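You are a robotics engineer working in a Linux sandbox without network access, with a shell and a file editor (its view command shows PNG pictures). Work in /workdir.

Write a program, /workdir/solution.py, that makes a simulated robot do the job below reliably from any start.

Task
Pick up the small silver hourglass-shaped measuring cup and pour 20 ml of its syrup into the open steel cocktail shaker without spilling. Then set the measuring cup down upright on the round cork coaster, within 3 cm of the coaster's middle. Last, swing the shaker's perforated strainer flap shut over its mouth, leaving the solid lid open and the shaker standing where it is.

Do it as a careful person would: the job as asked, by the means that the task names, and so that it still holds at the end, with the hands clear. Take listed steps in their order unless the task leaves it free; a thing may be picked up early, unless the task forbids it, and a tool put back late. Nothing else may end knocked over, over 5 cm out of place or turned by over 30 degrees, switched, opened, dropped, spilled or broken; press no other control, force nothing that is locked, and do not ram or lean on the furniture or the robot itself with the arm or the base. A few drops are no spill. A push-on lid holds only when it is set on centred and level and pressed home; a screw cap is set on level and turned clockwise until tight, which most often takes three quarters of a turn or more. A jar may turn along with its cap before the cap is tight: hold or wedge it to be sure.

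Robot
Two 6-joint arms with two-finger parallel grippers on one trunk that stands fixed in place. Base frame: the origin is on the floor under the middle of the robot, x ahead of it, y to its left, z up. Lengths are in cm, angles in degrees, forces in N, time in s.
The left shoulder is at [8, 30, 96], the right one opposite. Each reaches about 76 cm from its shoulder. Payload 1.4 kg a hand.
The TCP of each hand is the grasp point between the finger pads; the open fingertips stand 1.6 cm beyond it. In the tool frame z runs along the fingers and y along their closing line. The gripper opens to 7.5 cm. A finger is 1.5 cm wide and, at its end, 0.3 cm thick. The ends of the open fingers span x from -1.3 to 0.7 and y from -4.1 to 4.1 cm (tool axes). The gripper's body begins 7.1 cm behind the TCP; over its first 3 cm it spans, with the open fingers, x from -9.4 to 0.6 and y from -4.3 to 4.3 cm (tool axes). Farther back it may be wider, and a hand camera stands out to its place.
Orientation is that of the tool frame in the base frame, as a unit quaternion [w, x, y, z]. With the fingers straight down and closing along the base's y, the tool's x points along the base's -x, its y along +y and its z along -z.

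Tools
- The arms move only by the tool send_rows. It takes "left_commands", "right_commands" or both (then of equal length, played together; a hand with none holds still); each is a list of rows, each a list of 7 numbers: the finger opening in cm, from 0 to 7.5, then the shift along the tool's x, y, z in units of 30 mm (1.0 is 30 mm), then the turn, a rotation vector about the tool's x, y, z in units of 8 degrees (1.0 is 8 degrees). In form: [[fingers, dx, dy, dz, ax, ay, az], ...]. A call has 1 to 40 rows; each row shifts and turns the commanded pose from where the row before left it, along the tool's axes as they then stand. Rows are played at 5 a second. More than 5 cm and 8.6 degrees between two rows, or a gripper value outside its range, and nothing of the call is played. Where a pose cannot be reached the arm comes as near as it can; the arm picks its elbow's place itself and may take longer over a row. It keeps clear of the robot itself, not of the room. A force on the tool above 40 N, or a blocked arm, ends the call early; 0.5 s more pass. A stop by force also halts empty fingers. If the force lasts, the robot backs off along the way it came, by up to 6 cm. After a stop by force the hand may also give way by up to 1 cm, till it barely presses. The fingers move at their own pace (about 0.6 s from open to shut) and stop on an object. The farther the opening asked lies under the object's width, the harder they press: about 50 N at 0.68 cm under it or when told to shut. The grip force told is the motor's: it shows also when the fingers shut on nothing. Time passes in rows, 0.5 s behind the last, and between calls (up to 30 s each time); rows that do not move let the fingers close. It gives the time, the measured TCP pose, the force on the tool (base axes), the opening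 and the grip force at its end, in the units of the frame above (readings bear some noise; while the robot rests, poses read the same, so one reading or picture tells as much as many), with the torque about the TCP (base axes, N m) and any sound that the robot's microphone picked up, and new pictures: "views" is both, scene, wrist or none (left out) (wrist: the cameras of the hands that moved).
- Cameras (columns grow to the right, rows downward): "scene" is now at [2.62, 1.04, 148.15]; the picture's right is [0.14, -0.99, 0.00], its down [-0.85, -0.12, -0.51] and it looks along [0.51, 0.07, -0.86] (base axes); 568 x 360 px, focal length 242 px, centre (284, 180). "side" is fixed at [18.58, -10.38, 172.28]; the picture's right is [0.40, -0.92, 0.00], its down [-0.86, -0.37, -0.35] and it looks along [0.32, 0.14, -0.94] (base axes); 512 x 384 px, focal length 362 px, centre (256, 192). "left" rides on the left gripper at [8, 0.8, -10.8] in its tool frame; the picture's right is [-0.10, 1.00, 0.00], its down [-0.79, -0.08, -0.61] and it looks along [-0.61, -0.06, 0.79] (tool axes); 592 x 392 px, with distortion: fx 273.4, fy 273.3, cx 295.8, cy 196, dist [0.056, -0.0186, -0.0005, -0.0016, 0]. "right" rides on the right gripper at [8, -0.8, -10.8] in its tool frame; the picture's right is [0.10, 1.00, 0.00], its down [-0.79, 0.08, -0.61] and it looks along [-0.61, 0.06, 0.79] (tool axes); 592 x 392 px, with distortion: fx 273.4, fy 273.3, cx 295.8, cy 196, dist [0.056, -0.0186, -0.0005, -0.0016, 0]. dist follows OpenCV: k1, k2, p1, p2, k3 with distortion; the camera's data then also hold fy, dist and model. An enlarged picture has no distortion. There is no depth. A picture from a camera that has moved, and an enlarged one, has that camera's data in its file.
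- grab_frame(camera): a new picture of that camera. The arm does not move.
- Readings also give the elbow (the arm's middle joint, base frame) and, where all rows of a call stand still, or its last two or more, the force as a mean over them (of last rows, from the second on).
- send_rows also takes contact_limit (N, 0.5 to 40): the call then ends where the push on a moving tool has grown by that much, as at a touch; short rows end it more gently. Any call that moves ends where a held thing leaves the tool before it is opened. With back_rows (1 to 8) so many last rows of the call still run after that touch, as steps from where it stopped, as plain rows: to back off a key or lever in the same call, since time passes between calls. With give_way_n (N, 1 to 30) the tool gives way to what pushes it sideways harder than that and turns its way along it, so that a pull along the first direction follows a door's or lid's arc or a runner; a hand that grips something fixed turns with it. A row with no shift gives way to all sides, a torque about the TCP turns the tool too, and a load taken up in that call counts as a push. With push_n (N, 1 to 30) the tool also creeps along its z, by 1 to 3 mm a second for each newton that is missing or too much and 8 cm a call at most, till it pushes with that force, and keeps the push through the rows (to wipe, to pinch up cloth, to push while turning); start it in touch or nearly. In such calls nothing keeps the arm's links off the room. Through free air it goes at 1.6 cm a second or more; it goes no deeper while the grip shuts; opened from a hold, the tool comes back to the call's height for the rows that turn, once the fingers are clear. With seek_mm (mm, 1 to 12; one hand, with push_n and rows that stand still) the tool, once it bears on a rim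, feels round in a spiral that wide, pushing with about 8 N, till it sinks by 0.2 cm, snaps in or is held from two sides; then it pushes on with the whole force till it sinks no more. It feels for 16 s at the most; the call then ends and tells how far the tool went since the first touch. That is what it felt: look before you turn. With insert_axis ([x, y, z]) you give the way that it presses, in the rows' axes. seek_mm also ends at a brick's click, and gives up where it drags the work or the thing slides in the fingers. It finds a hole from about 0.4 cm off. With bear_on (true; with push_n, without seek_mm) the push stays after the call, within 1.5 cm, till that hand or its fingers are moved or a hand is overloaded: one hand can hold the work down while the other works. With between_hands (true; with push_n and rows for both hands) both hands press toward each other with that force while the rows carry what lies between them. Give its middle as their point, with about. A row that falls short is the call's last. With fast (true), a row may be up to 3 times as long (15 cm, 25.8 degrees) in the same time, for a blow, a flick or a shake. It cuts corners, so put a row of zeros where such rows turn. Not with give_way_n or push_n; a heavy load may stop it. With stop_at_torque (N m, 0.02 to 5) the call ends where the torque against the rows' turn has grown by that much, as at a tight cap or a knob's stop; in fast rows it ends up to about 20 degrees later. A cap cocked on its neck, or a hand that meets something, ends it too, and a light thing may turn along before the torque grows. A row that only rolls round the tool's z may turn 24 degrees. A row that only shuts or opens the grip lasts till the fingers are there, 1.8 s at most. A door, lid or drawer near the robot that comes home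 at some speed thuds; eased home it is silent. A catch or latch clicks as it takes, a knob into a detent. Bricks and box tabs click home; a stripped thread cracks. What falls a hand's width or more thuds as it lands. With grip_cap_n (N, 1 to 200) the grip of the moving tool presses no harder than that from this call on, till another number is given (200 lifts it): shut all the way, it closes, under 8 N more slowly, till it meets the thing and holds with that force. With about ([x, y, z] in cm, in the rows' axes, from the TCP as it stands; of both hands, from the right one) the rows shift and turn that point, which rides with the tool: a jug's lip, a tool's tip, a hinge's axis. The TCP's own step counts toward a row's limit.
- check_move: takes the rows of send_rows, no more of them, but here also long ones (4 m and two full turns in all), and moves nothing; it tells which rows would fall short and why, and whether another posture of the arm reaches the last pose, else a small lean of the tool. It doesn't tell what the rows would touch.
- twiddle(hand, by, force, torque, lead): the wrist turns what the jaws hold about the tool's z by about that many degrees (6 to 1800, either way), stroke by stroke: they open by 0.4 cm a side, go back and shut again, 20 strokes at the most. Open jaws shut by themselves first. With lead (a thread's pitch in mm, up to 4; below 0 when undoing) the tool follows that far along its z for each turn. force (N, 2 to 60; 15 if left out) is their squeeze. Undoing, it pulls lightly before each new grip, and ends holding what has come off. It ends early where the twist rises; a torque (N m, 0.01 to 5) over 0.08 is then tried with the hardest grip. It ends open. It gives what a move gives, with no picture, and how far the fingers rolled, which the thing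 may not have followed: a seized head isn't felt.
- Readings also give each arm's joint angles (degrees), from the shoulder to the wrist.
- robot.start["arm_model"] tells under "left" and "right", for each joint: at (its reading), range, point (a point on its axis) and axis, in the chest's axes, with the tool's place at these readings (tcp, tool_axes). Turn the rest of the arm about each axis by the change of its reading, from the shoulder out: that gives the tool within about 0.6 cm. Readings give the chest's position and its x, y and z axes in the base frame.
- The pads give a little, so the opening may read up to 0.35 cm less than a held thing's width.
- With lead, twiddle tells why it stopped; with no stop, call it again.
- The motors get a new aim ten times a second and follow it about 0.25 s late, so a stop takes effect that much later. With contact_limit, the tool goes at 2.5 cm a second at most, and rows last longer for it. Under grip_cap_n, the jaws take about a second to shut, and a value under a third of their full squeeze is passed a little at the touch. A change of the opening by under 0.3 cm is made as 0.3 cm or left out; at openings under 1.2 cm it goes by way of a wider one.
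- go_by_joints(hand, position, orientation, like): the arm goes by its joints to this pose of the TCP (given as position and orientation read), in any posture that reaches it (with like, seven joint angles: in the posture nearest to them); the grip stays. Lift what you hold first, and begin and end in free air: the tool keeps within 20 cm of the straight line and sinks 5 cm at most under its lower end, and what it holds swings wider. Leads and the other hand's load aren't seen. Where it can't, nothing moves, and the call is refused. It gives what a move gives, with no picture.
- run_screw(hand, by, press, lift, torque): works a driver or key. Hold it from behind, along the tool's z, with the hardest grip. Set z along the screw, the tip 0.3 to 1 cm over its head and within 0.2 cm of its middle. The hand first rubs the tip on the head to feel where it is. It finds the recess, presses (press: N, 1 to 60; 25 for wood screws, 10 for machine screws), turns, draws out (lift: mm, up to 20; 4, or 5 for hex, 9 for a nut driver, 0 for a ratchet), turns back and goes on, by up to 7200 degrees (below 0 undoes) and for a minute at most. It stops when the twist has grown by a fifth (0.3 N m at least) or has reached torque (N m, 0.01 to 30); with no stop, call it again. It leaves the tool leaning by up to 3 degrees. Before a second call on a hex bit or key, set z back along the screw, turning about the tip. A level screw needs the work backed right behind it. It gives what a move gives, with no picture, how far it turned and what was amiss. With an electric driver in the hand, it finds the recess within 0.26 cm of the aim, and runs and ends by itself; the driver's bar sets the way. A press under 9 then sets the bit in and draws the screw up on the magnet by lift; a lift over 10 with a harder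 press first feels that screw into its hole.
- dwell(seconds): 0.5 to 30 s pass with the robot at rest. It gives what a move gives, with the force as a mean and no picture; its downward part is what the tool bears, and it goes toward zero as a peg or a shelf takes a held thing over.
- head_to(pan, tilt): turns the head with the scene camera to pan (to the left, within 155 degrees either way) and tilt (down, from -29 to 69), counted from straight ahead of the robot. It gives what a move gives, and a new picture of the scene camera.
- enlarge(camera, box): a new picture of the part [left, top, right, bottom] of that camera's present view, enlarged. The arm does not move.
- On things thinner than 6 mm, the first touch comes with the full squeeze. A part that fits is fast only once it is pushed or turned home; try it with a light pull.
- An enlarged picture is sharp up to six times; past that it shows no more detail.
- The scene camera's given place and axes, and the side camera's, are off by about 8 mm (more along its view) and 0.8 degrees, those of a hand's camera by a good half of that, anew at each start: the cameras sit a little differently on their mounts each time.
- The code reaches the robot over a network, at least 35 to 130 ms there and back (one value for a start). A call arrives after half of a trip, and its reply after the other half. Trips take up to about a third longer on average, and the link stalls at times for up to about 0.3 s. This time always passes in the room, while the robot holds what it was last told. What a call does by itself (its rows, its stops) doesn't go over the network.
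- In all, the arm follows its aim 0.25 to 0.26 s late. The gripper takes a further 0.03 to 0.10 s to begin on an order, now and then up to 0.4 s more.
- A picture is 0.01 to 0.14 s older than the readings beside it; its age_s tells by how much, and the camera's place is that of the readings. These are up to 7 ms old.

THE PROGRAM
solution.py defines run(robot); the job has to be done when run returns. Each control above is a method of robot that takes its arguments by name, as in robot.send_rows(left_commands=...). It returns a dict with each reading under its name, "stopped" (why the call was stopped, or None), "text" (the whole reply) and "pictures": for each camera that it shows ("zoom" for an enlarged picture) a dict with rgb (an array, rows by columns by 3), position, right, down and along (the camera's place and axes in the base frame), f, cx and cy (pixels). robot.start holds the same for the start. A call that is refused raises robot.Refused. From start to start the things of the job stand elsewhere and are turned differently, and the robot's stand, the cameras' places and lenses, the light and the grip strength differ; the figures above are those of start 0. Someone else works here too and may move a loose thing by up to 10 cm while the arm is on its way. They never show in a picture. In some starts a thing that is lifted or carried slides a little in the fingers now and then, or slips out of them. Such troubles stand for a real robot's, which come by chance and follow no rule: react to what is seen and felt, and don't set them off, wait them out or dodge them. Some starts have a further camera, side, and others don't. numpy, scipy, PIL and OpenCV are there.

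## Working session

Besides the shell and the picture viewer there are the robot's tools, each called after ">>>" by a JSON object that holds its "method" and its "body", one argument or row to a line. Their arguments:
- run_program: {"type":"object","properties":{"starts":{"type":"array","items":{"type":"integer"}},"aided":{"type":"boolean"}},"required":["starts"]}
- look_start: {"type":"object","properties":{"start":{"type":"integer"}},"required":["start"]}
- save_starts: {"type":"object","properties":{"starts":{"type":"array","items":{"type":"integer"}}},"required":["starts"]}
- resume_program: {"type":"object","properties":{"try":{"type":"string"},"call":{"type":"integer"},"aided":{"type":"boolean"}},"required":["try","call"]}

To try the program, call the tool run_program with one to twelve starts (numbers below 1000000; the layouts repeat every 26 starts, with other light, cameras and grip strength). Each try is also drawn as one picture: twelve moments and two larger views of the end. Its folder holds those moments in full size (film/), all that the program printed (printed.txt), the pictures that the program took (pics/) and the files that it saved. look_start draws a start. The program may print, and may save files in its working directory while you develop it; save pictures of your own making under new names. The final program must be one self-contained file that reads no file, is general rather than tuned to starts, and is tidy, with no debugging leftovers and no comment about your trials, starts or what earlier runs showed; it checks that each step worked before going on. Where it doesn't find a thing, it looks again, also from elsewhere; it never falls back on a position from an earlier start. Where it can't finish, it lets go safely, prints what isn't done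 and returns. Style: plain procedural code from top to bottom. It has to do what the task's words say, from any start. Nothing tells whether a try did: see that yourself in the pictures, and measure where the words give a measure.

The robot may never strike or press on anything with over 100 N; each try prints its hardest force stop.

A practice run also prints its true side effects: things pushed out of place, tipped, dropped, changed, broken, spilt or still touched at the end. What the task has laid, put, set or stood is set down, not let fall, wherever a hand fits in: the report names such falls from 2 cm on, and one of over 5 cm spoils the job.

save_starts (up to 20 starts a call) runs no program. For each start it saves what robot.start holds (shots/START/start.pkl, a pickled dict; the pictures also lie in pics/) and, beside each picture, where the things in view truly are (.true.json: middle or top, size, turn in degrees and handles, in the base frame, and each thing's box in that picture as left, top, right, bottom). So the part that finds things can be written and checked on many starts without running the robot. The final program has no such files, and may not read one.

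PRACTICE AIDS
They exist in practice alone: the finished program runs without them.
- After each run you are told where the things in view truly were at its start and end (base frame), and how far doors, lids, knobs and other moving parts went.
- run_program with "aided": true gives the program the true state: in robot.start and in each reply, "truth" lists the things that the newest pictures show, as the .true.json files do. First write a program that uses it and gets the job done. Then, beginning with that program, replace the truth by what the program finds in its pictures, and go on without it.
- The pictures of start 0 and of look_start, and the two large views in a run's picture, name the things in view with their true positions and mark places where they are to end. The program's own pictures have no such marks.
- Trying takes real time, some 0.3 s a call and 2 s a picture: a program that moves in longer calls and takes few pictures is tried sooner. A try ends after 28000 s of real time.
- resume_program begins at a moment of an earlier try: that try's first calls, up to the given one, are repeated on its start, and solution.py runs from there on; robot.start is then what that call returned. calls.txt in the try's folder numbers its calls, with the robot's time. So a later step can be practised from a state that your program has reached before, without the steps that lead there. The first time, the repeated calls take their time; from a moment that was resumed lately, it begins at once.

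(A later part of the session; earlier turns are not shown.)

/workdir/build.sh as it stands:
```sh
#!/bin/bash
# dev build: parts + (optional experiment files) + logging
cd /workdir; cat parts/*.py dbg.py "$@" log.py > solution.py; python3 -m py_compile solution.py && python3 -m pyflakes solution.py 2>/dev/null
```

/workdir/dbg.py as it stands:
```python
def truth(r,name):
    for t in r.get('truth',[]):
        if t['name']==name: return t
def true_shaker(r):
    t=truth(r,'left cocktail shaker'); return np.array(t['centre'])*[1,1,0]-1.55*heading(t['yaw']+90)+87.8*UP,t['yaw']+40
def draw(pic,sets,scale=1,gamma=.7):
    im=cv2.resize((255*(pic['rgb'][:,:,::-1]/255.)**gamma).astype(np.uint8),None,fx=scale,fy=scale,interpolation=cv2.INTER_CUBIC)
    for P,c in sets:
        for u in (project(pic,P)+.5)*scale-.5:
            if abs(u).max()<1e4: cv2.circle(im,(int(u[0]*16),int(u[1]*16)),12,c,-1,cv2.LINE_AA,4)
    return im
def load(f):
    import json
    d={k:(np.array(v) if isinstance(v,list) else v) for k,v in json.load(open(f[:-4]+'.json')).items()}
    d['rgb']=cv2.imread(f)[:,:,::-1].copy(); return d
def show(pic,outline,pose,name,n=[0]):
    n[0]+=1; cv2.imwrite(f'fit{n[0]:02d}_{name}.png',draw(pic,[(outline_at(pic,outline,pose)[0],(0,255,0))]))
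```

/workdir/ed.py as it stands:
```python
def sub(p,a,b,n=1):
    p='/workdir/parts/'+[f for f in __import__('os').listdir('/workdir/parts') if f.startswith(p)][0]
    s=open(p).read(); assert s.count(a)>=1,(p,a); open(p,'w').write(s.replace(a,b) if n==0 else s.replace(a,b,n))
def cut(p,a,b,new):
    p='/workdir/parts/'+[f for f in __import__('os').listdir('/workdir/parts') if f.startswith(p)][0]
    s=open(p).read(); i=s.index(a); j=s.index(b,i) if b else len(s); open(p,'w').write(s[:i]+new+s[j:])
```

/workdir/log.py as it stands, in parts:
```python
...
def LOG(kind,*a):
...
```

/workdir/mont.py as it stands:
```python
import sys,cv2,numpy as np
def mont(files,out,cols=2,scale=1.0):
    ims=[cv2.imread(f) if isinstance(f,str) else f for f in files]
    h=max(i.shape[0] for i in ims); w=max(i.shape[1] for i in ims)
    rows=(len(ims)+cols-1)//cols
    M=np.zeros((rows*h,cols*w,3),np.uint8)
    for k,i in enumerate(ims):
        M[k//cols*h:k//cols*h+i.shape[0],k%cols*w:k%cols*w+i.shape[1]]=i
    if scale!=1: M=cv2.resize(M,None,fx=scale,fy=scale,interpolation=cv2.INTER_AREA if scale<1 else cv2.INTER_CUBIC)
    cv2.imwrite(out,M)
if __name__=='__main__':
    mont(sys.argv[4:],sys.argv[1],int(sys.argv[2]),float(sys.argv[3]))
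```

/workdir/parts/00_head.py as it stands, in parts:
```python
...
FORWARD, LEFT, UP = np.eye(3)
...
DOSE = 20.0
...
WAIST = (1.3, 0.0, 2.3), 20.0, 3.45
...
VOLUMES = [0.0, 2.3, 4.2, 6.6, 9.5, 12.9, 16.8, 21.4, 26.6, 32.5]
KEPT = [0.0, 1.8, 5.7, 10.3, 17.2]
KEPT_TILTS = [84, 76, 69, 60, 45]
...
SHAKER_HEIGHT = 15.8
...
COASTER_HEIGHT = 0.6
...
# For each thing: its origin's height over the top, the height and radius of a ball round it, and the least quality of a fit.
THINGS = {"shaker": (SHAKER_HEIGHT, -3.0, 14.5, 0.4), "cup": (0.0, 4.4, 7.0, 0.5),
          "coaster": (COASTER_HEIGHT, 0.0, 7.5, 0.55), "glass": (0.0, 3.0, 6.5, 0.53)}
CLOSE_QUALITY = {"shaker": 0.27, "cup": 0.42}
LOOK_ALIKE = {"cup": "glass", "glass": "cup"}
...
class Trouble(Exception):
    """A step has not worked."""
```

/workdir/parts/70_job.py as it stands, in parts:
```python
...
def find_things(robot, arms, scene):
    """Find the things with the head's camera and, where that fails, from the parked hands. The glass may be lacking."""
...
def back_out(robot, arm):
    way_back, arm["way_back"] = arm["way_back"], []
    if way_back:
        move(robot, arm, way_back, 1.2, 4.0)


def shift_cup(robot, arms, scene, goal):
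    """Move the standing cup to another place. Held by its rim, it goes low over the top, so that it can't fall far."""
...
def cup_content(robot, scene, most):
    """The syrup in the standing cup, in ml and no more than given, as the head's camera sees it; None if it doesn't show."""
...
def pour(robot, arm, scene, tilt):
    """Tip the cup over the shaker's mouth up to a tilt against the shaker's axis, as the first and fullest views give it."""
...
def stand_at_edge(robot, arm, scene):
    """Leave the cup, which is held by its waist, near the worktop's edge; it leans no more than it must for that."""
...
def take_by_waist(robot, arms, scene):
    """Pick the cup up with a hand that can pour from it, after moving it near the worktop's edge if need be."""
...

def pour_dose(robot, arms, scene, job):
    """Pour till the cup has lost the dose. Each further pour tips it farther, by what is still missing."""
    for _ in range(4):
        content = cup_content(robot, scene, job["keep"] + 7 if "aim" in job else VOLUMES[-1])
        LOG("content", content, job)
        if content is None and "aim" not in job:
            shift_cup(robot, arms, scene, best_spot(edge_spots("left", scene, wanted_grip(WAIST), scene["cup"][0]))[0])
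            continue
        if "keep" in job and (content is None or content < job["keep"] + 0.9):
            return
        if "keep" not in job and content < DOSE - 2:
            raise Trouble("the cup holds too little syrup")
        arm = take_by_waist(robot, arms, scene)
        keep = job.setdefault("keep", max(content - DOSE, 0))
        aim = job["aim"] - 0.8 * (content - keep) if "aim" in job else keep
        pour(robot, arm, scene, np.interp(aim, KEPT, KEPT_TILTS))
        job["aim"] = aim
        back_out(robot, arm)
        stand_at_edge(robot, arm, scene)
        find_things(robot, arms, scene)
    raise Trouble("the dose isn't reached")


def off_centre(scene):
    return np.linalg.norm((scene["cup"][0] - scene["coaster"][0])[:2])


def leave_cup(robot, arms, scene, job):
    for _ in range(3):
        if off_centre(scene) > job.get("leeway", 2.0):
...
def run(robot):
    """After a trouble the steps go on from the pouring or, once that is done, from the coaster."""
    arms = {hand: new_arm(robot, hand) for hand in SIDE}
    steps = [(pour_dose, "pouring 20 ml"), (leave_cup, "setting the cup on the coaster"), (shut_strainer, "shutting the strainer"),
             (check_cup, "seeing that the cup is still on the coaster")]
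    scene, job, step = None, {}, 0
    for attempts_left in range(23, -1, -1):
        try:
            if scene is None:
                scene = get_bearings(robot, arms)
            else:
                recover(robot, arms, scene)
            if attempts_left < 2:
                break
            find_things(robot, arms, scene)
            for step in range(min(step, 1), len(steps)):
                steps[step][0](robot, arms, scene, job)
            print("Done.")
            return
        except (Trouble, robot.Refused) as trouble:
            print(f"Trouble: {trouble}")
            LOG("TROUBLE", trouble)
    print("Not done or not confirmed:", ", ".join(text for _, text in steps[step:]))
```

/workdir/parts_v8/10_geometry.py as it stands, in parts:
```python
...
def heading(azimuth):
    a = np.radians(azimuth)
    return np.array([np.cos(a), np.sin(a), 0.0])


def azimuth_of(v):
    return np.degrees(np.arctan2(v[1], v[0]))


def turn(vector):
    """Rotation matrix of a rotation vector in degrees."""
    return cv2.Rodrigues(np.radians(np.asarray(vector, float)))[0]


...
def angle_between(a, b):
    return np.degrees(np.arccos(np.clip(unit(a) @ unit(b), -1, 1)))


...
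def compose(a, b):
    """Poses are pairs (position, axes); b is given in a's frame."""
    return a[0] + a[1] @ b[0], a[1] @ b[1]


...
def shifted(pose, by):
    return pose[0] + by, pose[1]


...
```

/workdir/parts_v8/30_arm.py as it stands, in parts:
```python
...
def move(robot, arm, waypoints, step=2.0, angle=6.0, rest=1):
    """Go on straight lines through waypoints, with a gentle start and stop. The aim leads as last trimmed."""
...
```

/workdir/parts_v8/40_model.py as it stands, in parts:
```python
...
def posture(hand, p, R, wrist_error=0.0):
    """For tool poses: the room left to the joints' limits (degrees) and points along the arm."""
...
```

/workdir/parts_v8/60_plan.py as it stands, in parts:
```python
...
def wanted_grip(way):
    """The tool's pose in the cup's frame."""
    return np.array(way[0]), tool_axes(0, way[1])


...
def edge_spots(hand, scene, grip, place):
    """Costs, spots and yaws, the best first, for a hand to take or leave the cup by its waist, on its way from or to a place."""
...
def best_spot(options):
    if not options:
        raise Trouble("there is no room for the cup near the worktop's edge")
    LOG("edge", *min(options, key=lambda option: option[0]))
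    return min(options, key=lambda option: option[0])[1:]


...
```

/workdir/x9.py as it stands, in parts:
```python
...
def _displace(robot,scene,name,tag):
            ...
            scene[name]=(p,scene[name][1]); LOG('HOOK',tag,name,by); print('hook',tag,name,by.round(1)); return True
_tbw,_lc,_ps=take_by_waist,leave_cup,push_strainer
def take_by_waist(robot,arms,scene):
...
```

View /workdir/runs/043_start21/film.png

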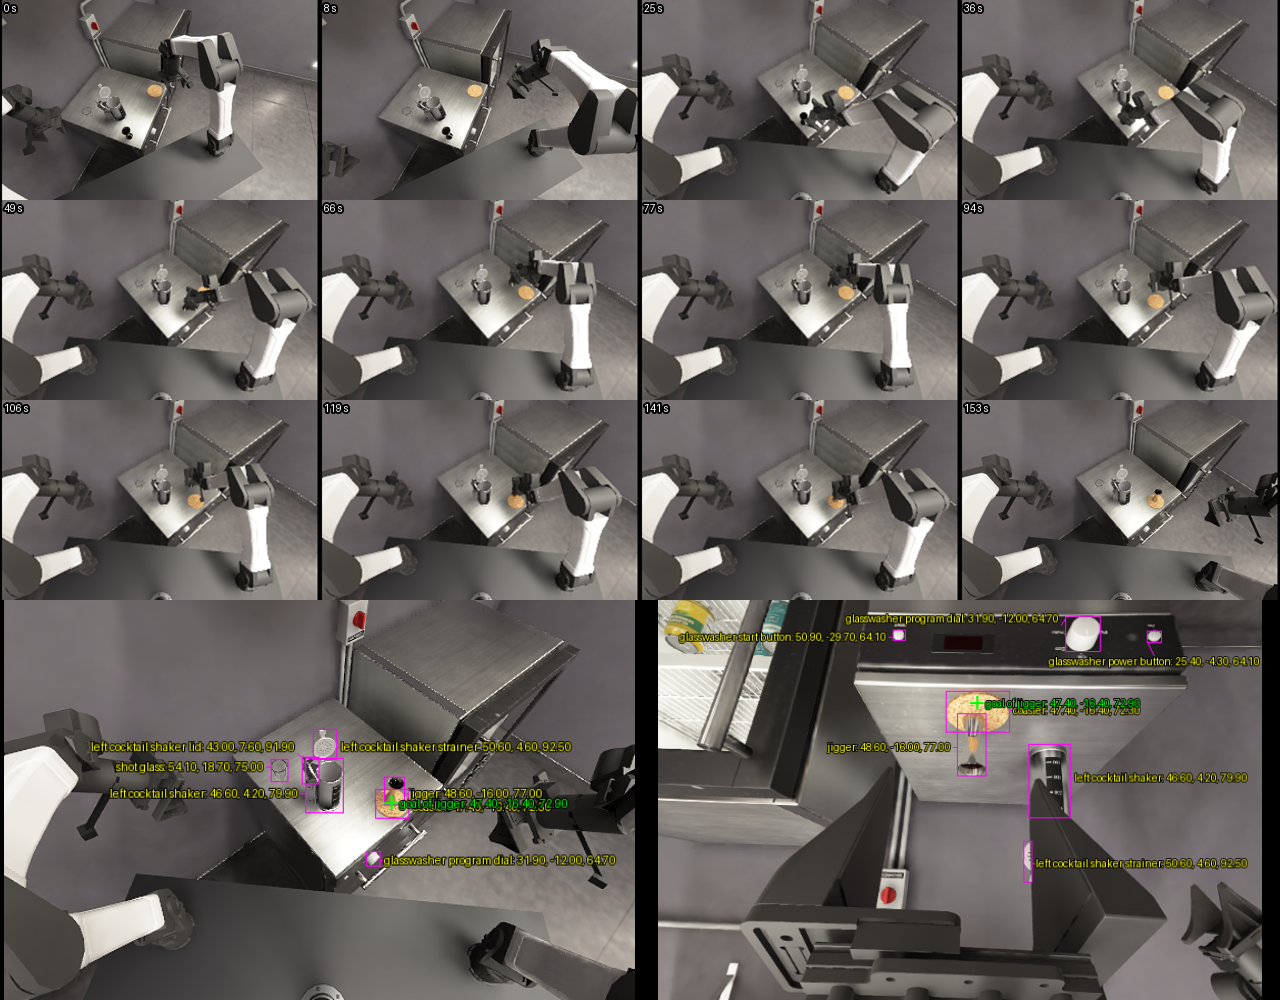

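```bash
cd /workdir; export OMP_NUM_THREADS=1
python3 - <<'EOF'
from ed import *
sub('00','''THINGS = {"shaker": (SHAKER_HEIGHT, -3.0, 14.5, 0.4), "cup": (0.0, 4.4, 7.0, 0.5),
          "coaster": (COASTER_HEIGHT, 0.0, 7.5, 0.55), "glass": (0.0, 3.0, 6.5, 0.53)}
''','''THINGS = {"shaker": (SHAKER_HEIGHT, -3.0, 14.5, 0.4), "coaster": (COASTER_HEIGHT, 0.0, 7.5, 0.55),
          "cup": (0.0, 4.4, 7.0, 0.5), "glass": (0.0, 3.0, 6.5, 0.53)}
''')
cut('70','def pour_dose','def off_centre','''def pour_dose(robot, arms, scene, job):
    """Pour till the cup has lost the dose. Each further pour tips it farther, by what is still missing."""
    for _ in range(4):
        content = cup_content(robot, scene, job["full"] - DOSE + 7 if "aim" in job else VOLUMES[-1])
        LOG("content", content, job)
        if content is None:
            if "aim" in job:
                return
            shift_cup(robot, arms, scene, best_spot(edge_spots("left", scene, wanted_grip(WAIST), scene["cup"][0]))[0])
            continue
        if "full" not in job and content < DOSE - 2:
            raise Trouble("the cup holds too little syrup")
        keep = max(job.get("full", content) - DOSE, 0)
        if content < keep + 0.9:
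            job["poured"] = job["full"] - content
            print(f"Poured {job['poured']:.1f} ml of {job['full']:.1f} ml.")
            return
        arm = take_by_waist(robot, arms, scene)
        job.setdefault("full", content)
        aim = job["aim"] - 0.8 * (content - keep) if "aim" in job else keep
        pour(robot, arm, scene, np.interp(aim, KEPT, KEPT_TILTS))
        job["aim"] = aim
        back_out(robot, arm)
        stand_at_edge(robot, arm, scene)
        find_things(robot, arms, scene)
    raise Trouble("the dose isn't reached")


''')
sub('70','''            print("Done.")
            return
''','''            step = len(steps)
            break
''')
sub('70','''    print("Not done or not confirmed:", ", ".join(text for _, text in steps[step:]))''',
'''    dose_is_off = abs(job.get("poured", 0) - DOSE) > 2.5
    undone = [text for k, (_, text) in enumerate(steps) if k >= step or k == 0 and dose_is_off]
    print("Not done or not confirmed: " + ", ".join(undone) if undone else "Done.")''')
EOF
cat > x11.py <<'EOF'

def leave_cup(robot,arms,scene,job):
    arm=take_by_waist(robot,arms,scene)
    move(robot,arm,[shifted(arm['pose'],12*UP)])
    q6=arm['joints'][-1]; best=None
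    for s in (1,-1):
        poses=[(arm['pose'][0],turn(s*a*heading(azimuth_of(arm['pose'][1][:,2])))@arm['pose'][1]) for a in (30,60,90,105)]
        sp=posture(arm['hand'],*(np.array(x) for x in zip(*poses)))[0].min()
        if best is None or sp>best[0]: best=sp,poses
    try: move(robot,arm,best[1],1.0,3.0,rest=20)
    except Trouble as t: print(t)
    robot.dwell(seconds=5)
    print('dumped at tilt',angle_between(compose(arm['pose'],arm['cup'])[1][:,2],UP).round())
    raise SystemExit
_r0=run
def run(robot):
    try: _r0(robot)
    except SystemExit: pass
EOF
./build.sh x11.py; tail -32 parts/70_job.py
```

```text
    scene = find_top(robot)
    look_over(robot, scene, THINGS)
    for arm in arms.values():
        calibrate(robot, arm, scene)
    return scene


def run(robot):
    """After a trouble the steps go on from the pouring or, once that is done, from the coaster."""
    arms = {hand: new_arm(robot, hand) for hand in SIDE}
    steps = [(pour_dose, "pouring 20 ml"), (leave_cup, "setting the cup on the coaster"), (shut_strainer, "shutting the strainer"),
             (check_cup, "seeing that the cup is still on the coaster")]
    scene, job, step = None, {}, 0
    for attempts_left in range(23, -1, -1):
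        try:
            if scene is None:
                scene = get_bearings(robot, arms)
            else:
                recover(robot, arms, scene)
            if attempts_left < 2:
                break
            find_things(robot, arms, scene)
            for step in range(min(step, 1), len(steps)):
                steps[step][0](robot, arms, scene, job)
            step = len(steps)
            break
        except (Trouble, robot.Refused) as trouble:
            print(f"Trouble: {trouble}")
            LOG("TROUBLE", trouble)
    dose_is_off = abs(job.get("poured", 0) - DOSE) > 2.5
    undone = [text for k, (_, text) in enumerate(steps) if k >= step or k == 0 and dose_is_off]
    print("Not done or not confirmed: " + ", ".join(undone) if undone else "Done.")
```

>>> {"method": "run_program", "body": {
  "starts": [1,2,8,12,20,23,24,25]
}}

```text
start 1: the program ran to its end; ended at 236 s after 200 calls; force stops 0; side effects: jigger tipped; spilled 4 ml or g; jigger is still touched; something was spilt; picture: runs/044_start1/film.png
truly, at the start (base frame, cm): jigger middle [35.4, 13.3, 76.4], turned 33.0 degrees; left cocktail shaker middle [73.3, 1.4, 79.9], turned -121.0 degrees; coaster middle [51.7, -6.6, 72.3], turned 110.0 degrees; left cocktail shaker strainer middle [72.7, -2.6, 92.5], turned to 102.0 degrees (shut 0.0, open 104.0); shot glass middle [55.9, 22.3, 75.0], turned 45.0 degrees; glasswasher start button middle [47.4, -26.2, 64.1], slid to -0.0 (shut 0.0, open 0.2); glasswasher program dial middle [28.3, -8.4, 64.7], turned to 0.0 degrees (shut 0.0, open 240.0)
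truly, at the end (base frame, cm): jigger middle [47.2, -14.4, 88.3], turned 53.0 degrees; left cocktail shaker middle [73.3, 1.4, 79.9], turned -121.0 degrees; coaster middle [51.7, -6.6, 72.3], turned 110.0 degrees; left cocktail shaker strainer middle [72.7, -2.6, 92.5], turned to 102.1 degrees (shut 0.0, open 104.0); glasswasher program dial middle [28.3, -8.4, 64.7], turned to 0.0 degrees (shut 0.0, open 240.0); left cocktail shaker lid middle [77.4, 4.1, 91.9], turned to 102.5 degrees (shut 0.0, open 104.0); shot glass middle [55.9, 22.3, 75.0], turned 45.0 degrees
truly, parts that move: left cocktail shaker strainer turns from 0 (shut) to 104 (open) degrees: 102 at the start, 102 to 102.1 on the way, 102.1 at the end; glasswasher start button slides from 0 (shut) to 2 (open) mm: -0 at the start, -0 to -0 on the way, -0 at the end; glasswasher program dial turns from 0 (shut) to 240 (open) degrees: 0 at the start, 0 to 0 on the way, 0 at the end; glasswasher door turns from 0 (shut) to 88 (open) degrees: -0 at the start, -0 to -0 on the way, -0 at the end; left cocktail shaker lid turns from 0 (shut) to 104 (open) degrees: 102.1 at the start, 102.1 to 102.5 on the way, 102.5 at the end; machine isolator switch turns from 0 (shut) to 90 (open) degrees: 90 at the start, 90 to 90 on the way, 90 at the end
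Poured 21.3 ml of 24.9 ml.
the right arm didn't get through: it fell short
dumped at tilt 95.0
real 797 s

start 2: the program ran to its end; ended at 224 s after 181 calls; force stops 0; side effects: jigger tipped; spilled 4 ml or g; jigger is still touched; something was spilt; picture: runs/044_start2/film.png
truly, at the start (base frame, cm): jigger middle [33.4, -5.1, 76.4], turned 42.0 degrees; left cocktail shaker middle [65.0, -4.3, 79.9], turned 174.0 degrees; coaster middle [45.1, 2.0, 72.3], turned -18.0 degrees; left cocktail shaker strainer middle [61.1, -5.5, 92.5], turned to 102.0 degrees (shut 0.0, open 104.0); shot glass middle [53.1, 25.1, 75.0], turned 45.0 degrees; glasswasher start button middle [50.9, -29.7, 64.1], slid to -0.0 (shut 0.0, open 0.2); glasswasher program dial middle [31.9, -12.0, 64.7], turned to 0.0 degrees (shut 0.0, open 240.0); left cocktail shaker lid middle [69.2, -6.9, 91.9], turned to 102.1 degrees (shut 0.0, open 104.0)
truly, at the end (base frame, cm): jigger middle [47.4, 14.9, 88.4], turned 134.0 degrees; left cocktail shaker middle [65.0, -4.3, 79.9], turned 174.0 degrees; coaster middle [45.1, 2.0, 72.3], turned -18.0 degrees; left cocktail shaker strainer middle [61.1, -5.5, 92.5], turned to 102.1 degrees (shut 0.0, open 104.0); shot glass middle [53.1, 25.1, 75.0], turned 45.0 degrees; left cocktail shaker lid middle [69.2, -6.9, 91.9], turned to 102.4 degrees (shut 0.0, open 104.0); glasswasher power button middle [25.4, -4.3, 64.1], slid to -0.0 (shut 0.0, open 0.2); glasswasher program dial middle [31.9, -12.0, 64.7], turned to 0.0 degrees (shut 0.0, open 240.0); glasswasher start button middle [50.9, -29.7, 64.1], slid to -0.0 (shut 0.0, open 0.2)
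truly, parts that move: left cocktail shaker strainer turns from 0 (shut) to 104 (open) degrees: 102 at the start, 102 to 102.1 on the way, 102.1 at the end; glasswasher start button slides from 0 (shut) to 2 (open) mm: -0 at the start, -0 to -0 on the way, -0 at the end; glasswasher program dial turns from 0 (shut) to 240 (open) degrees: 0 at the start, 0 to 0 on the way, 0 at the end; left cocktail shaker lid turns from 0 (shut) to 104 (open) degrees: 102.1 at the start, 102.1 to 102.4 on the way, 102.4 at the end; glasswasher door turns from 0 (shut) to 88 (open) degrees: -0 at the start, -0 to -0 on the way, -0 at the end; glasswasher power button slides from 0 (shut) to 2 (open) mm: -0 at the start, -0 to -0 on the way, -0 at the end; machine isolator switch turns from 0 (shut) to 90 (open) degrees: 90 at the start, 90 to 90 on the way, 90 at the end
Poured 20.6 ml of 24.7 ml.
the left arm didn't get through: it fell short
dumped at tilt 94.0
real 666 s

start 8: the program ran to its end; ended at 163 s after 135 calls; force stops 0; side effects: jigger tipped; spilled 5 ml or g; jigger is still touched; something was spilt; picture: runs/044_start8/film.png
truly, at the start (base frame, cm): jigger middle [35.1, 5.2, 76.4], turned -62.0 degrees; left cocktail shaker middle [70.6, 6.9, 79.9], turned 1.0 degrees; coaster middle [56.3, -13.7, 72.3], turned 112.0 degrees; left cocktail shaker strainer middle [74.3, 8.5, 92.5], turned to 102.0 degrees (shut 0.0, open 104.0); glasswasher start button middle [50.9, -29.7, 64.1], slid to -0.0 (shut 0.0, open 0.2); shot glass middle [64.6, 29.3, 75.0], turned 45.0 degrees; glasswasher program dial middle [31.9, -12.0, 64.7], turned to 0.0 degrees (shut 0.0, open 240.0); left cocktail shaker lid middle [66.1, 8.9, 91.9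], turned to 102.1 degrees (shut 0.0, open 104.0)
truly, at the end (base frame, cm): jigger middle [49.6, 16.7, 88.8], turned -44.0 degrees; left cocktail shaker middle [70.6, 6.9, 79.9], turned 1.0 degrees; coaster middle [56.3, -13.7, 72.3], turned 112.0 degrees; left cocktail shaker strainer middle [74.3, 8.5, 92.5], turned to 102.2 degrees (shut 0.0, open 104.0); left cocktail shaker lid middle [66.1, 9.0, 91.8], turned to 102.9 degrees (shut 0.0, open 104.0); shot glass middle [64.6, 29.3, 75.0], turned 45.0 degrees; glasswasher program dial middle [31.9, -12.0, 64.7], turned to 0.0 degrees (shut 0.0, open 240.0); glasswasher start button middle [50.9, -29.7, 64.1], slid to -0.0 (shut 0.0, open 0.2); glasswasher power button middle [25.4, -4.3, 64.1], slid to -0.0 (shut 0.0, open 0.2)
truly, parts that move: left cocktail shaker strainer turns from 0 (shut) to 104 (open) degrees: 102 at the start, 102 to 102.2 on the way, 102.2 at the end; glasswasher start button slides from 0 (shut) to 2 (open) mm: -0 at the start, -0 to -0 on the way, -0 at the end; glasswasher program dial turns from 0 (shut) to 240 (open) degrees: 0 at the start, 0 to 0 on the way, 0 at the end; left cocktail shaker lid turns from 0 (shut) to 104 (open) degrees: 102.1 at the start, 102.1 to 102.9 on the way, 102.9 at the end; glasswasher door turns from 0 (shut) to 88 (open) degrees: -0 at the start, -0 to -0 on the way, -0 at the end; machine isolator switch turns from 0 (shut) to 90 (open) degrees: 90 at the start, 90 to 90 on the way, 90 at the end; glasswasher power button slides from 0 (shut) to 2 (open) mm: -0 at the start, -0 to -0 on the way, -0 at the end
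Poured 19.4 ml of 24.7 ml.
the left arm didn't get through: it fell short
dumped at tilt 95.0
real 625 s

start 12: the program ran to its end; ended at 222 s after 182 calls; force stops 0; side effects: jigger tipped; jigger is still touched; something was spilt; picture: runs/044_start12/film.png
truly, at the start (base frame, cm): jigger middle [40.5, 4.6, 76.4], turned 168.0 degrees; left cocktail shaker middle [56.2, 10.9, 79.9], turned -111.0 degrees; coaster middle [52.0, -15.8, 72.3], turned 77.0 degrees; left cocktail shaker strainer middle [56.2, 6.9, 92.5], turned to 102.0 degrees (shut 0.0, open 104.0); shot glass middle [51.0, 27.2, 75.0], turned 45.0 degrees; left cocktail shaker lid middle [59.7, 14.3, 91.9], turned to 102.1 degrees (shut 0.0, open 104.0); glasswasher start button middle [47.4, -26.2, 64.1], slid to -0.0 (shut 0.0, open 0.2); glasswasher program dial middle [28.3, -8.4, 64.7], turned to 0.0 degrees (shut 0.0, open 240.0)
truly, at the end (base frame, cm): jigger middle [42.3, 16.5, 90.0], turned 137.0 degrees; left cocktail shaker middle [56.2, 10.9, 79.9], turned -111.0 degrees; coaster middle [52.0, -15.8, 72.3], turned 77.0 degrees; left cocktail shaker strainer middle [56.2, 6.9, 92.5], turned to 102.1 degrees (shut 0.0, open 104.0); left cocktail shaker lid middle [59.8, 14.3, 91.9], turned to 102.4 degrees (shut 0.0, open 104.0); shot glass middle [51.0, 27.2, 75.0], turned 45.0 degrees; glasswasher power button middle [21.9, -0.7, 64.1], slid to -0.0 (shut 0.0, open 0.2); glasswasher start button middle [47.4, -26.2, 64.1], slid to -0.0 (shut 0.0, open 0.2); glasswasher program dial middle [28.3, -8.4, 64.7], turned to 0.0 degrees (shut 0.0, open 240.0)
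truly, parts that move: left cocktail shaker strainer turns from 0 (shut) to 104 (open) degrees: 102 at the start, 102 to 102.1 on the way, 102.1 at the end; left cocktail shaker lid turns from 0 (shut) to 104 (open) degrees: 102.1 at the start, 102.1 to 102.4 on the way, 102.4 at the end; glasswasher start button slides from 0 (shut) to 2 (open) mm: -0 at the start, -0 to -0 on the way, -0 at the end; glasswasher program dial turns from 0 (shut) to 240 (open) degrees: 0 at the start, 0 to 0 on the way, 0 at the end; glasswasher door turns from 0 (shut) to 88 (open) degrees: -0 at the start, -0 to -0 on the way, -0 at the end; machine isolator switch turns from 0 (shut) to 90 (open) degrees: 90 at the start, 90 to 90 on the way, 90 at the end; glasswasher power button slides from 0 (shut) to 2 (open) mm: -0 at the start, -0 to -0 on the way, -0 at the end
Poured 19.4 ml of 25.1 ml.
the left arm didn't get through: it fell short
dumped at tilt 71.0
real 745 s

start 20: the program ran to its end; ended at 167 s after 133 calls; force stops 0; side effects: jigger tipped; spilled 5 ml or g; jigger is still touched; something was spilt; picture: runs/044_start20/film.png
truly, at the start (base frame, cm): jigger middle [42.3, 15.4, 76.4], turned 109.0 degrees; left cocktail shaker middle [70.8, 8.7, 79.9], turned 137.0 degrees; coaster middle [50.7, -4.5, 72.3], turned 136.0 degrees; left cocktail shaker strainer middle [67.1, 10.1, 92.5], turned to 102.0 degrees (shut 0.0, open 104.0); glasswasher start button middle [47.4, -26.2, 64.1], slid to -0.0 (shut 0.0, open 0.2); shot glass middle [58.9, 19.3, 75.0], turned 45.0 degrees; glasswasher program dial middle [28.3, -8.4, 64.7], turned to 0.0 degrees (shut 0.0, open 240.0); left cocktail shaker lid middle [72.6, 4.1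, 91.9], turned to 102.1 degrees (shut 0.0, open 104.0)
truly, at the end (base frame, cm): jigger middle [47.1, 20.1, 88.5], turned 132.0 degrees; left cocktail shaker middle [70.8, 8.7, 79.9], turned 137.0 degrees; coaster middle [50.7, -4.5, 72.3], turned 136.0 degrees; left cocktail shaker strainer middle [67.1, 10.1, 92.5], turned to 102.1 degrees (shut 0.0, open 104.0); shot glass middle [58.9, 19.3, 75.0], turned 45.0 degrees; left cocktail shaker lid middle [72.6, 4.1, 91.9], turned to 102.4 degrees (shut 0.0, open 104.0); glasswasher start button middle [47.4, -26.2, 64.1], slid to -0.0 (shut 0.0, open 0.2); glasswasher power button middle [21.9, -0.7, 64.1], slid to -0.0 (shut 0.0, open 0.2); glasswasher program dial middle [28.3, -8.4, 64.7], turned to 0.0 degrees (shut 0.0, open 240.0)
truly, parts that move: left cocktail shaker strainer turns from 0 (shut) to 104 (open) degrees: 102 at the start, 102 to 102.1 on the way, 102.1 at the end; glasswasher start button slides from 0 (shut) to 2 (open) mm: -0 at the start, -0 to -0 on the way, -0 at the end; glasswasher program dial turns from 0 (shut) to 240 (open) degrees: 0 at the start, 0 to 0 on the way, 0 at the end; left cocktail shaker lid turns from 0 (shut) to 104 (open) degrees: 102.1 at the start, 102.1 to 102.4 on the way, 102.4 at the end; glasswasher door turns from 0 (shut) to 88 (open) degrees: -0 at the start, -0 to -0 on the way, -0 at the end; machine isolator switch turns from 0 (shut) to 90 (open) degrees: 90 at the start, 90 to 90 on the way, 90 at the end; glasswasher power button slides from 0 (shut) to 2 (open) mm: -0 at the start, -0 to -0 on the way, -0 at the end
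Poured 19.5 ml of 25.1 ml.
the left arm didn't get through: it fell short
dumped at tilt 96.0
real 543 s

start 23: the program ran to its end; ended at 229 s after 192 calls; force stops 0; side effects: jigger tipped; spilled 4 ml or g; jigger is still touched; something was spilt; picture: runs/044_start23/film.png
truly, at the start (base frame, cm): jigger middle [46.0, 1.3, 76.4], turned -148.0 degrees; left cocktail shaker middle [72.8, 9.4, 79.9], turned -21.0 degrees; coaster middle [52.9, -11.2, 72.3], turned 61.0 degrees; left cocktail shaker strainer middle [76.8, 9.5, 92.5], turned to 102.0 degrees (shut 0.0, open 104.0); glasswasher start button middle [47.4, -26.2, 64.1], slid to -0.0 (shut 0.0, open 0.2); shot glass middle [61.3, 16.9, 75.0], turned 45.0 degrees; glasswasher program dial middle [28.3, -8.4, 64.7], turned to 0.0 degrees (shut 0.0, open 240.0); left cocktail shaker lid middle [69.5, 13.0, 91.9], turned to 102.1 degrees (shut 0.0, open 104.0)
truly, at the end (base frame, cm): jigger middle [47.4, 20.9, 88.2], turned 91.0 degrees; left cocktail shaker middle [72.8, 9.4, 79.9], turned -21.0 degrees; coaster middle [52.9, -11.2, 72.3], turned 61.0 degrees; left cocktail shaker strainer middle [76.9, 9.5, 92.5], turned to 102.2 degrees (shut 0.0, open 104.0); shot glass middle [61.3, 16.9, 75.0], turned 45.0 degrees; left cocktail shaker lid middle [69.4, 13.1, 91.8], turned to 103.2 degrees (shut 0.0, open 104.0); glasswasher start button middle [47.4, -26.2, 64.1], slid to -0.0 (shut 0.0, open 0.2); glasswasher power button middle [21.9, -0.7, 64.1], slid to -0.0 (shut 0.0, open 0.2); glasswasher program dial middle [28.3, -8.4, 64.7], turned to 0.0 degrees (shut 0.0, open 240.0)
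truly, parts that move: left cocktail shaker strainer turns from 0 (shut) to 104 (open) degrees: 102 at the start, 102 to 102.2 on the way, 102.2 at the end; glasswasher start button slides from 0 (shut) to 2 (open) mm: -0 at the start, -0 to -0 on the way, -0 at the end; glasswasher program dial turns from 0 (shut) to 240 (open) degrees: 0 at the start, 0 to 0 on the way, 0 at the end; left cocktail shaker lid turns from 0 (shut) to 104 (open) degrees: 102.1 at the start, 102.1 to 103.2 on the way, 103.2 at the end; glasswasher door turns from 0 (shut) to 88 (open) degrees: -0 at the start, -0 to -0 on the way, -0 at the end; machine isolator switch turns from 0 (shut) to 90 (open) degrees: 90 at the start, 90 to 90 on the way, 90 at the end; glasswasher power button slides from 0 (shut) to 2 (open) mm: -0 at the start, -0 to -0 on the way, -0 at the end
Poured 21.1 ml of 25.2 ml.
dumped at tilt 98.0
real 833 s

start 24: the program ran to its end; ended at 225 s after 178 calls; force stops 0; side effects: jigger tipped; spilled 4 ml or g; jigger is still touched; something was spilt; picture: runs/044_start24/film.png
truly, at the start (base frame, cm): jigger middle [40.4, -2.5, 76.4], turned 171.0 degrees; left cocktail shaker middle [71.6, -4.1, 79.9], turned -101.0 degrees; coaster middle [59.3, -17.2, 72.3], turned 89.0 degrees; left cocktail shaker strainer middle [72.4, -8.0, 92.5], turned to 102.0 degrees (shut 0.0, open 104.0); glasswasher start button middle [47.4, -40.3, 64.1], slid to -0.0 (shut 0.0, open 0.2); glasswasher program dial middle [28.3, -22.6, 64.7], turned to 0.0 degrees (shut 0.0, open 240.0); shot glass middle [59.0, 5.1, 75.0], turned 45.0 degrees
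truly, at the end (base frame, cm): jigger middle [46.2, -29.9, 90.1], turned -124.0 degrees; left cocktail shaker middle [71.6, -4.1, 79.9], turned -101.0 degrees; coaster middle [59.3, -17.2, 72.3], turned 89.0 degrees; left cocktail shaker strainer middle [72.4, -8.0, 92.5], turned to 102.1 degrees (shut 0.0, open 104.0); glasswasher program dial middle [28.3, -22.6, 64.7], turned to 0.0 degrees (shut 0.0, open 240.0); shot glass middle [59.0, 5.1, 75.0], turned 45.0 degrees; left cocktail shaker lid middle [74.6, -0.1, 91.9], turned to 102.6 degrees (shut 0.0, open 104.0)
truly, parts that move: left cocktail shaker strainer turns from 0 (shut) to 104 (open) degrees: 102 at the start, 102 to 102.1 on the way, 102.1 at the end; glasswasher start button slides from 0 (shut) to 2 (open) mm: -0 at the start, -0 to -0 on the way, -0 at the end; glasswasher program dial turns from 0 (shut) to 240 (open) degrees: 0 at the start, 0 to 0 on the way, 0 at the end; left cocktail shaker lid turns from 0 (shut) to 104 (open) degrees: 102.1 at the start, 102.1 to 102.6 on the way, 102.6 at the end; glasswasher door turns from 0 (shut) to 88 (open) degrees: -0 at the start, -0 to -0 on the way, -0 at the end; machine isolator switch turns from 0 (shut) to 90 (open) degrees: 90 at the start, 90 to 90 on the way, 90 at the end
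Poured 20.6 ml of 24.9 ml.
the right arm didn't get through: it fell short
dumped at tilt 79.0
real 609 s

start 25: the program ran to its end; ended at 218 s after 164 calls; force stops 0; side effects: jigger tipped; spilled 6 ml or g; jigger is still touched; something was spilt; picture: runs/044_start25/film.png
truly, at the start (base frame, cm): jigger middle [49.3, 24.4, 76.4], turned 117.0 degrees; left cocktail shaker middle [57.4, 13.5, 79.9], turned -175.0 degrees; coaster middle [63.4, -7.2, 72.3], turned -94.0 degrees; left cocktail shaker strainer middle [53.8, 11.7, 92.5], turned to 102.0 degrees (shut 0.0, open 104.0); shot glass middle [60.2, 31.9, 75.0], turned 45.0 degrees; glasswasher start button middle [47.4, -26.2, 64.1], slid to -0.0 (shut 0.0, open 0.2); left cocktail shaker lid middle [62.0, 11.8, 91.9], turned to 102.1 degrees (shut 0.0, open 104.0); glasswasher program dial middle [28.3, -8.4, 64.7], turned to 0.0 degrees (shut 0.0, open 240.0)
truly, at the end (base frame, cm): jigger middle [42.0, 15.7, 88.9], turned 119.0 degrees; left cocktail shaker middle [57.4, 13.5, 79.9], turned -175.0 degrees; coaster middle [63.4, -7.2, 72.3], turned -94.0 degrees; left cocktail shaker strainer middle [53.8, 11.7, 92.5], turned to 102.2 degrees (shut 0.0, open 104.0); left cocktail shaker lid middle [62.1, 11.8, 91.8], turned to 102.9 degrees (shut 0.0, open 104.0); shot glass middle [60.2, 31.9, 75.0], turned 45.0 degrees; glasswasher power button middle [21.9, -0.7, 64.1], slid to -0.0 (shut 0.0, open 0.2); glasswasher program dial middle [28.3, -8.4, 64.7], turned to 0.0 degrees (shut 0.0, open 240.0); glasswasher start button middle [47.4, -26.2, 64.1], slid to -0.0 (shut 0.0, open 0.2)
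truly, parts that move: left cocktail shaker strainer turns from 0 (shut) to 104 (open) degrees: 102 at the start, 102 to 102.2 on the way, 102.2 at the end; glasswasher start button slides from 0 (shut) to 2 (open) mm: -0 at the start, -0 to -0 on the way, -0 at the end; left cocktail shaker lid turns from 0 (shut) to 104 (open) degrees: 102.1 at the start, 102.1 to 102.9 on the way, 102.9 at the end; glasswasher program dial turns from 0 (shut) to 240 (open) degrees: 0 at the start, 0 to 0 on the way, 0 at the end; machine isolator switch turns from 0 (shut) to 90 (open) degrees: 90 at the start, 90 to 90 on the way, 90 at the end; glasswasher door turns from 0 (shut) to 88 (open) degrees: -0 at the start, -0 to -0 on the way, -0 at the end; glasswasher power button slides from 0 (shut) to 2 (open) mm: -0 at the start, -0 to -0 on the way, -0 at the end
Trouble: the hand's camera doesn't find the cup
Trouble: the hand's camera doesn't find the cup
Poured 19.2 ml of 25.2 ml.
the left arm didn't get through: it fell short
dumped at tilt 92.0
real 613 s
```

```bash
cd /workdir; export OMP_NUM_THREADS=1; grep -v ' rows ' runs/044_start25/log.txt | grep -v 'glass\|shaker\|coaster' | cut -c1-200 | head -40
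```

```text
6 survey cup [50.19 26.37 72.  ] 0.74
6 calibrate2 left [-0.76  0.66  0.34] [ 1.04  2.08 -0.01] 0.53 lean [-0.66 -0.76] #1
6 calibrate2 right [ 0.61 -2.53  0.87] [0.14 0.98 0.81] 0.70 lean [2.54 0.6 ] #2
6 survey cup [50.18 26.38 72.  ] 0.71
6 level 7.87 0.71 0.75 lean [0.28 0.06] #3
6 level 7.86 0.71 0.77 lean [0.29 0.03] #4
6 level 7.87 0.74 0.78 lean [ 0.37 -0.05] #5
6 content 25.24 {}
6 waist left 0.62 -40
6 route 0.85 3 [44.29 31.33 79.3 ] z[ 0.67 -0.56 -0.48]
18 survey cup [50.17 26.39 72.  ] 0.71
18 sight cup [-0.93 -2.07 -0.1 ] 0.39 lean [0.58 2.85] #6
18 sight cup [-1.11 -1.76 -0.09] 0.40 lean [-0.94  3.97] #7
18 TROUBLE the hand's camera doesn't find the cup
18 route 0.50 3 [30. 35. 96.] z[ 0.44 -0.37 -0.82]
35 survey cup [50.2  26.37 72.  ] 0.72
35 level 7.87 0.74 0.76 lean [0.25 0.07] #8
35 level 7.87 0.72 0.78 lean [ 0.41 -0.07] #9
35 level 7.87 0.73 0.79 lean [ 0.53 -0.31] #10
35 content 25.22 {}
35 waist left 0.50 -40
35 route 0.42 3 [44.3  31.32 79.3 ] z[ 0.67 -0.56 -0.48]
41 survey cup [50.17 26.39 72.  ] 0.72
41 sight cup [-1.68  1.7  -0.39] 0.25 lean [-4.06  4.8 ] #11
41 sight cup [-1.97  1.35 -0.41] 0.27 lean [-5.14  4.03] #12
41 TROUBLE the hand's camera doesn't find the cup
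41 route 0.25 3 [30. 35. 96.] z[ 0.44 -0.37 -0.82]
58 survey cup [50.18 26.39 72.  ] 0.69
58 level 7.87 0.71 0.74 lean [0.24 0.05] #13
58 level 7.86 0.75 0.77 lean [0.29 0.01] #14
58 level 7.87 0.75 0.78 lean [ 0.33 -0.01] #15
58 content 25.21 {}
58 waist left 0.45 -60
58 route 0.85 3 [46.33 33.05 79.3 ] z[ 0.44 -0.76 -0.48]
65 survey cup [50.18 26.38 72.  ] 0.74
65 sight cup [-0.94 -1.97 -0.09] 0.51 lean [-0.21 -0.72] #16
73 sight cup [-0.02  0.08 -0.11] 0.53 lean [ 0.28 -0.8 ] #17
76 sight cup [ 0.1   0.15 -0.02] 0.57 lean [-1.15 -1.88] #18
85 grip [ 2.75 -0.21 -0.56] z[-0.94  0.02 -0.35] 0.55 lean [ 0.18 -1.06] #19
85 route 0.59 4 [53.04 28.21 89.24] z[ 0.9  -0.26 -0.35]
```

```bash
cd /workdir; export OMP_NUM_THREADS=1; python3 mont.py v/a.png 2 1.0 runs/044_start25/fit{06,07,11,16}_sight.jpg; python3 - <<'EOF'
import glob,collections,re
C=collections.Counter()
for d in sorted(glob.glob('runs/0[34]*')):
    if int(d[5:8])<38: continue
    try: L=open(d+'/log.txt').read().split('\n')
    except: continue
    T=[l.split('TROUBLE ')[1][:45] for l in L if 'TROUBLE' in l]
    if T and d[5:8] not in('041','043'): print(d,T[:4],len(T))
EOF
```

```text
runs/038_start47 ['the left hand has no clear way', 'the left hand has no clear way', 'the left hand has no clear way', 'the left hand has no clear way'] 24
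runs/039_start27 ['the cup slides in the fingers'] 1
runs/040_start719387 ['the cup slides in the fingers'] 1
runs/040_start978013 ['the cup slides in the fingers'] 1
runs/044_start25 ["the hand's camera doesn't find the cup", "the hand's camera doesn't find the cup"] 2
```

View /workdir/v/a.png

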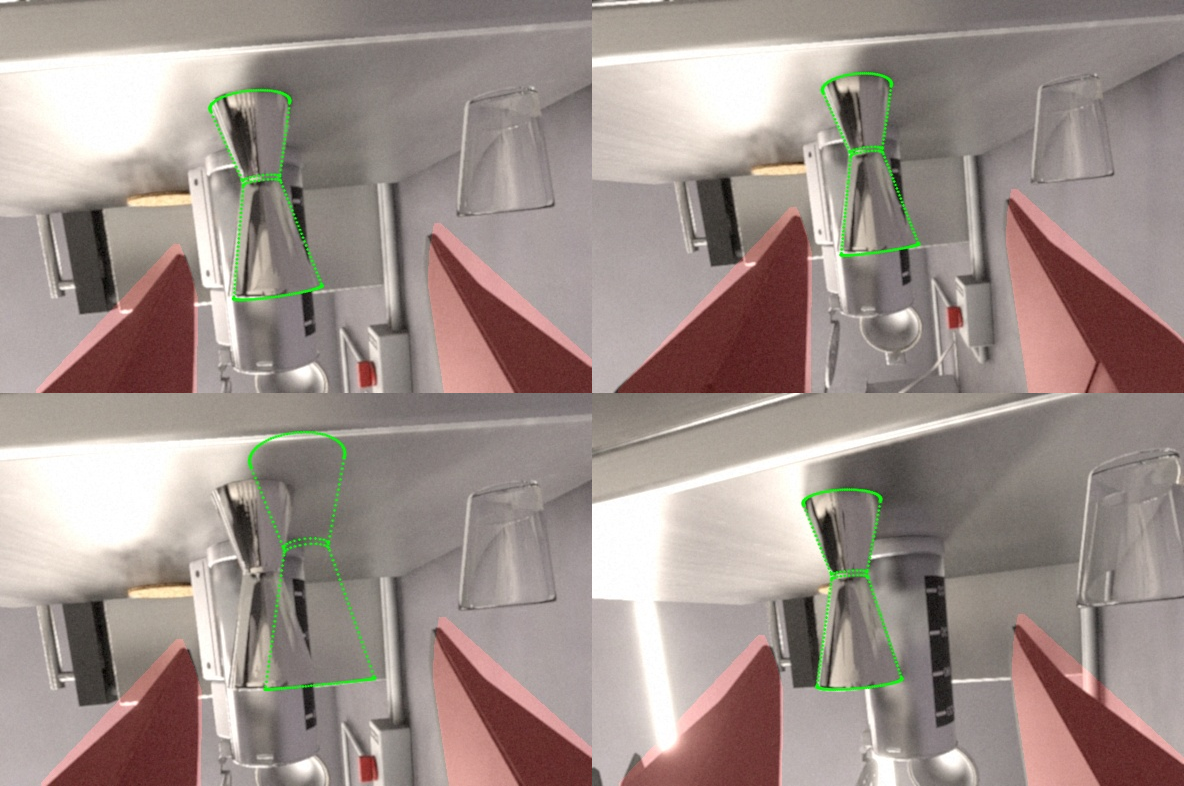

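```bash
cd /workdir; python3 - <<'EOF'
s=open('x9.py').read()
s=s[:s.index('_tbw,_lc')]+'''_conf=confirm
def confirm(robot,arm,scene,name):
    _conf(robot,arm,scene,name)
    if name=='shaker': _displace(robot,scene,'shaker','pour' if arm['cup'] is not None else 'push')
'''
open('x12.py','w').write(s)
EOF
./build.sh x12.py
```

```text
(no output)
```

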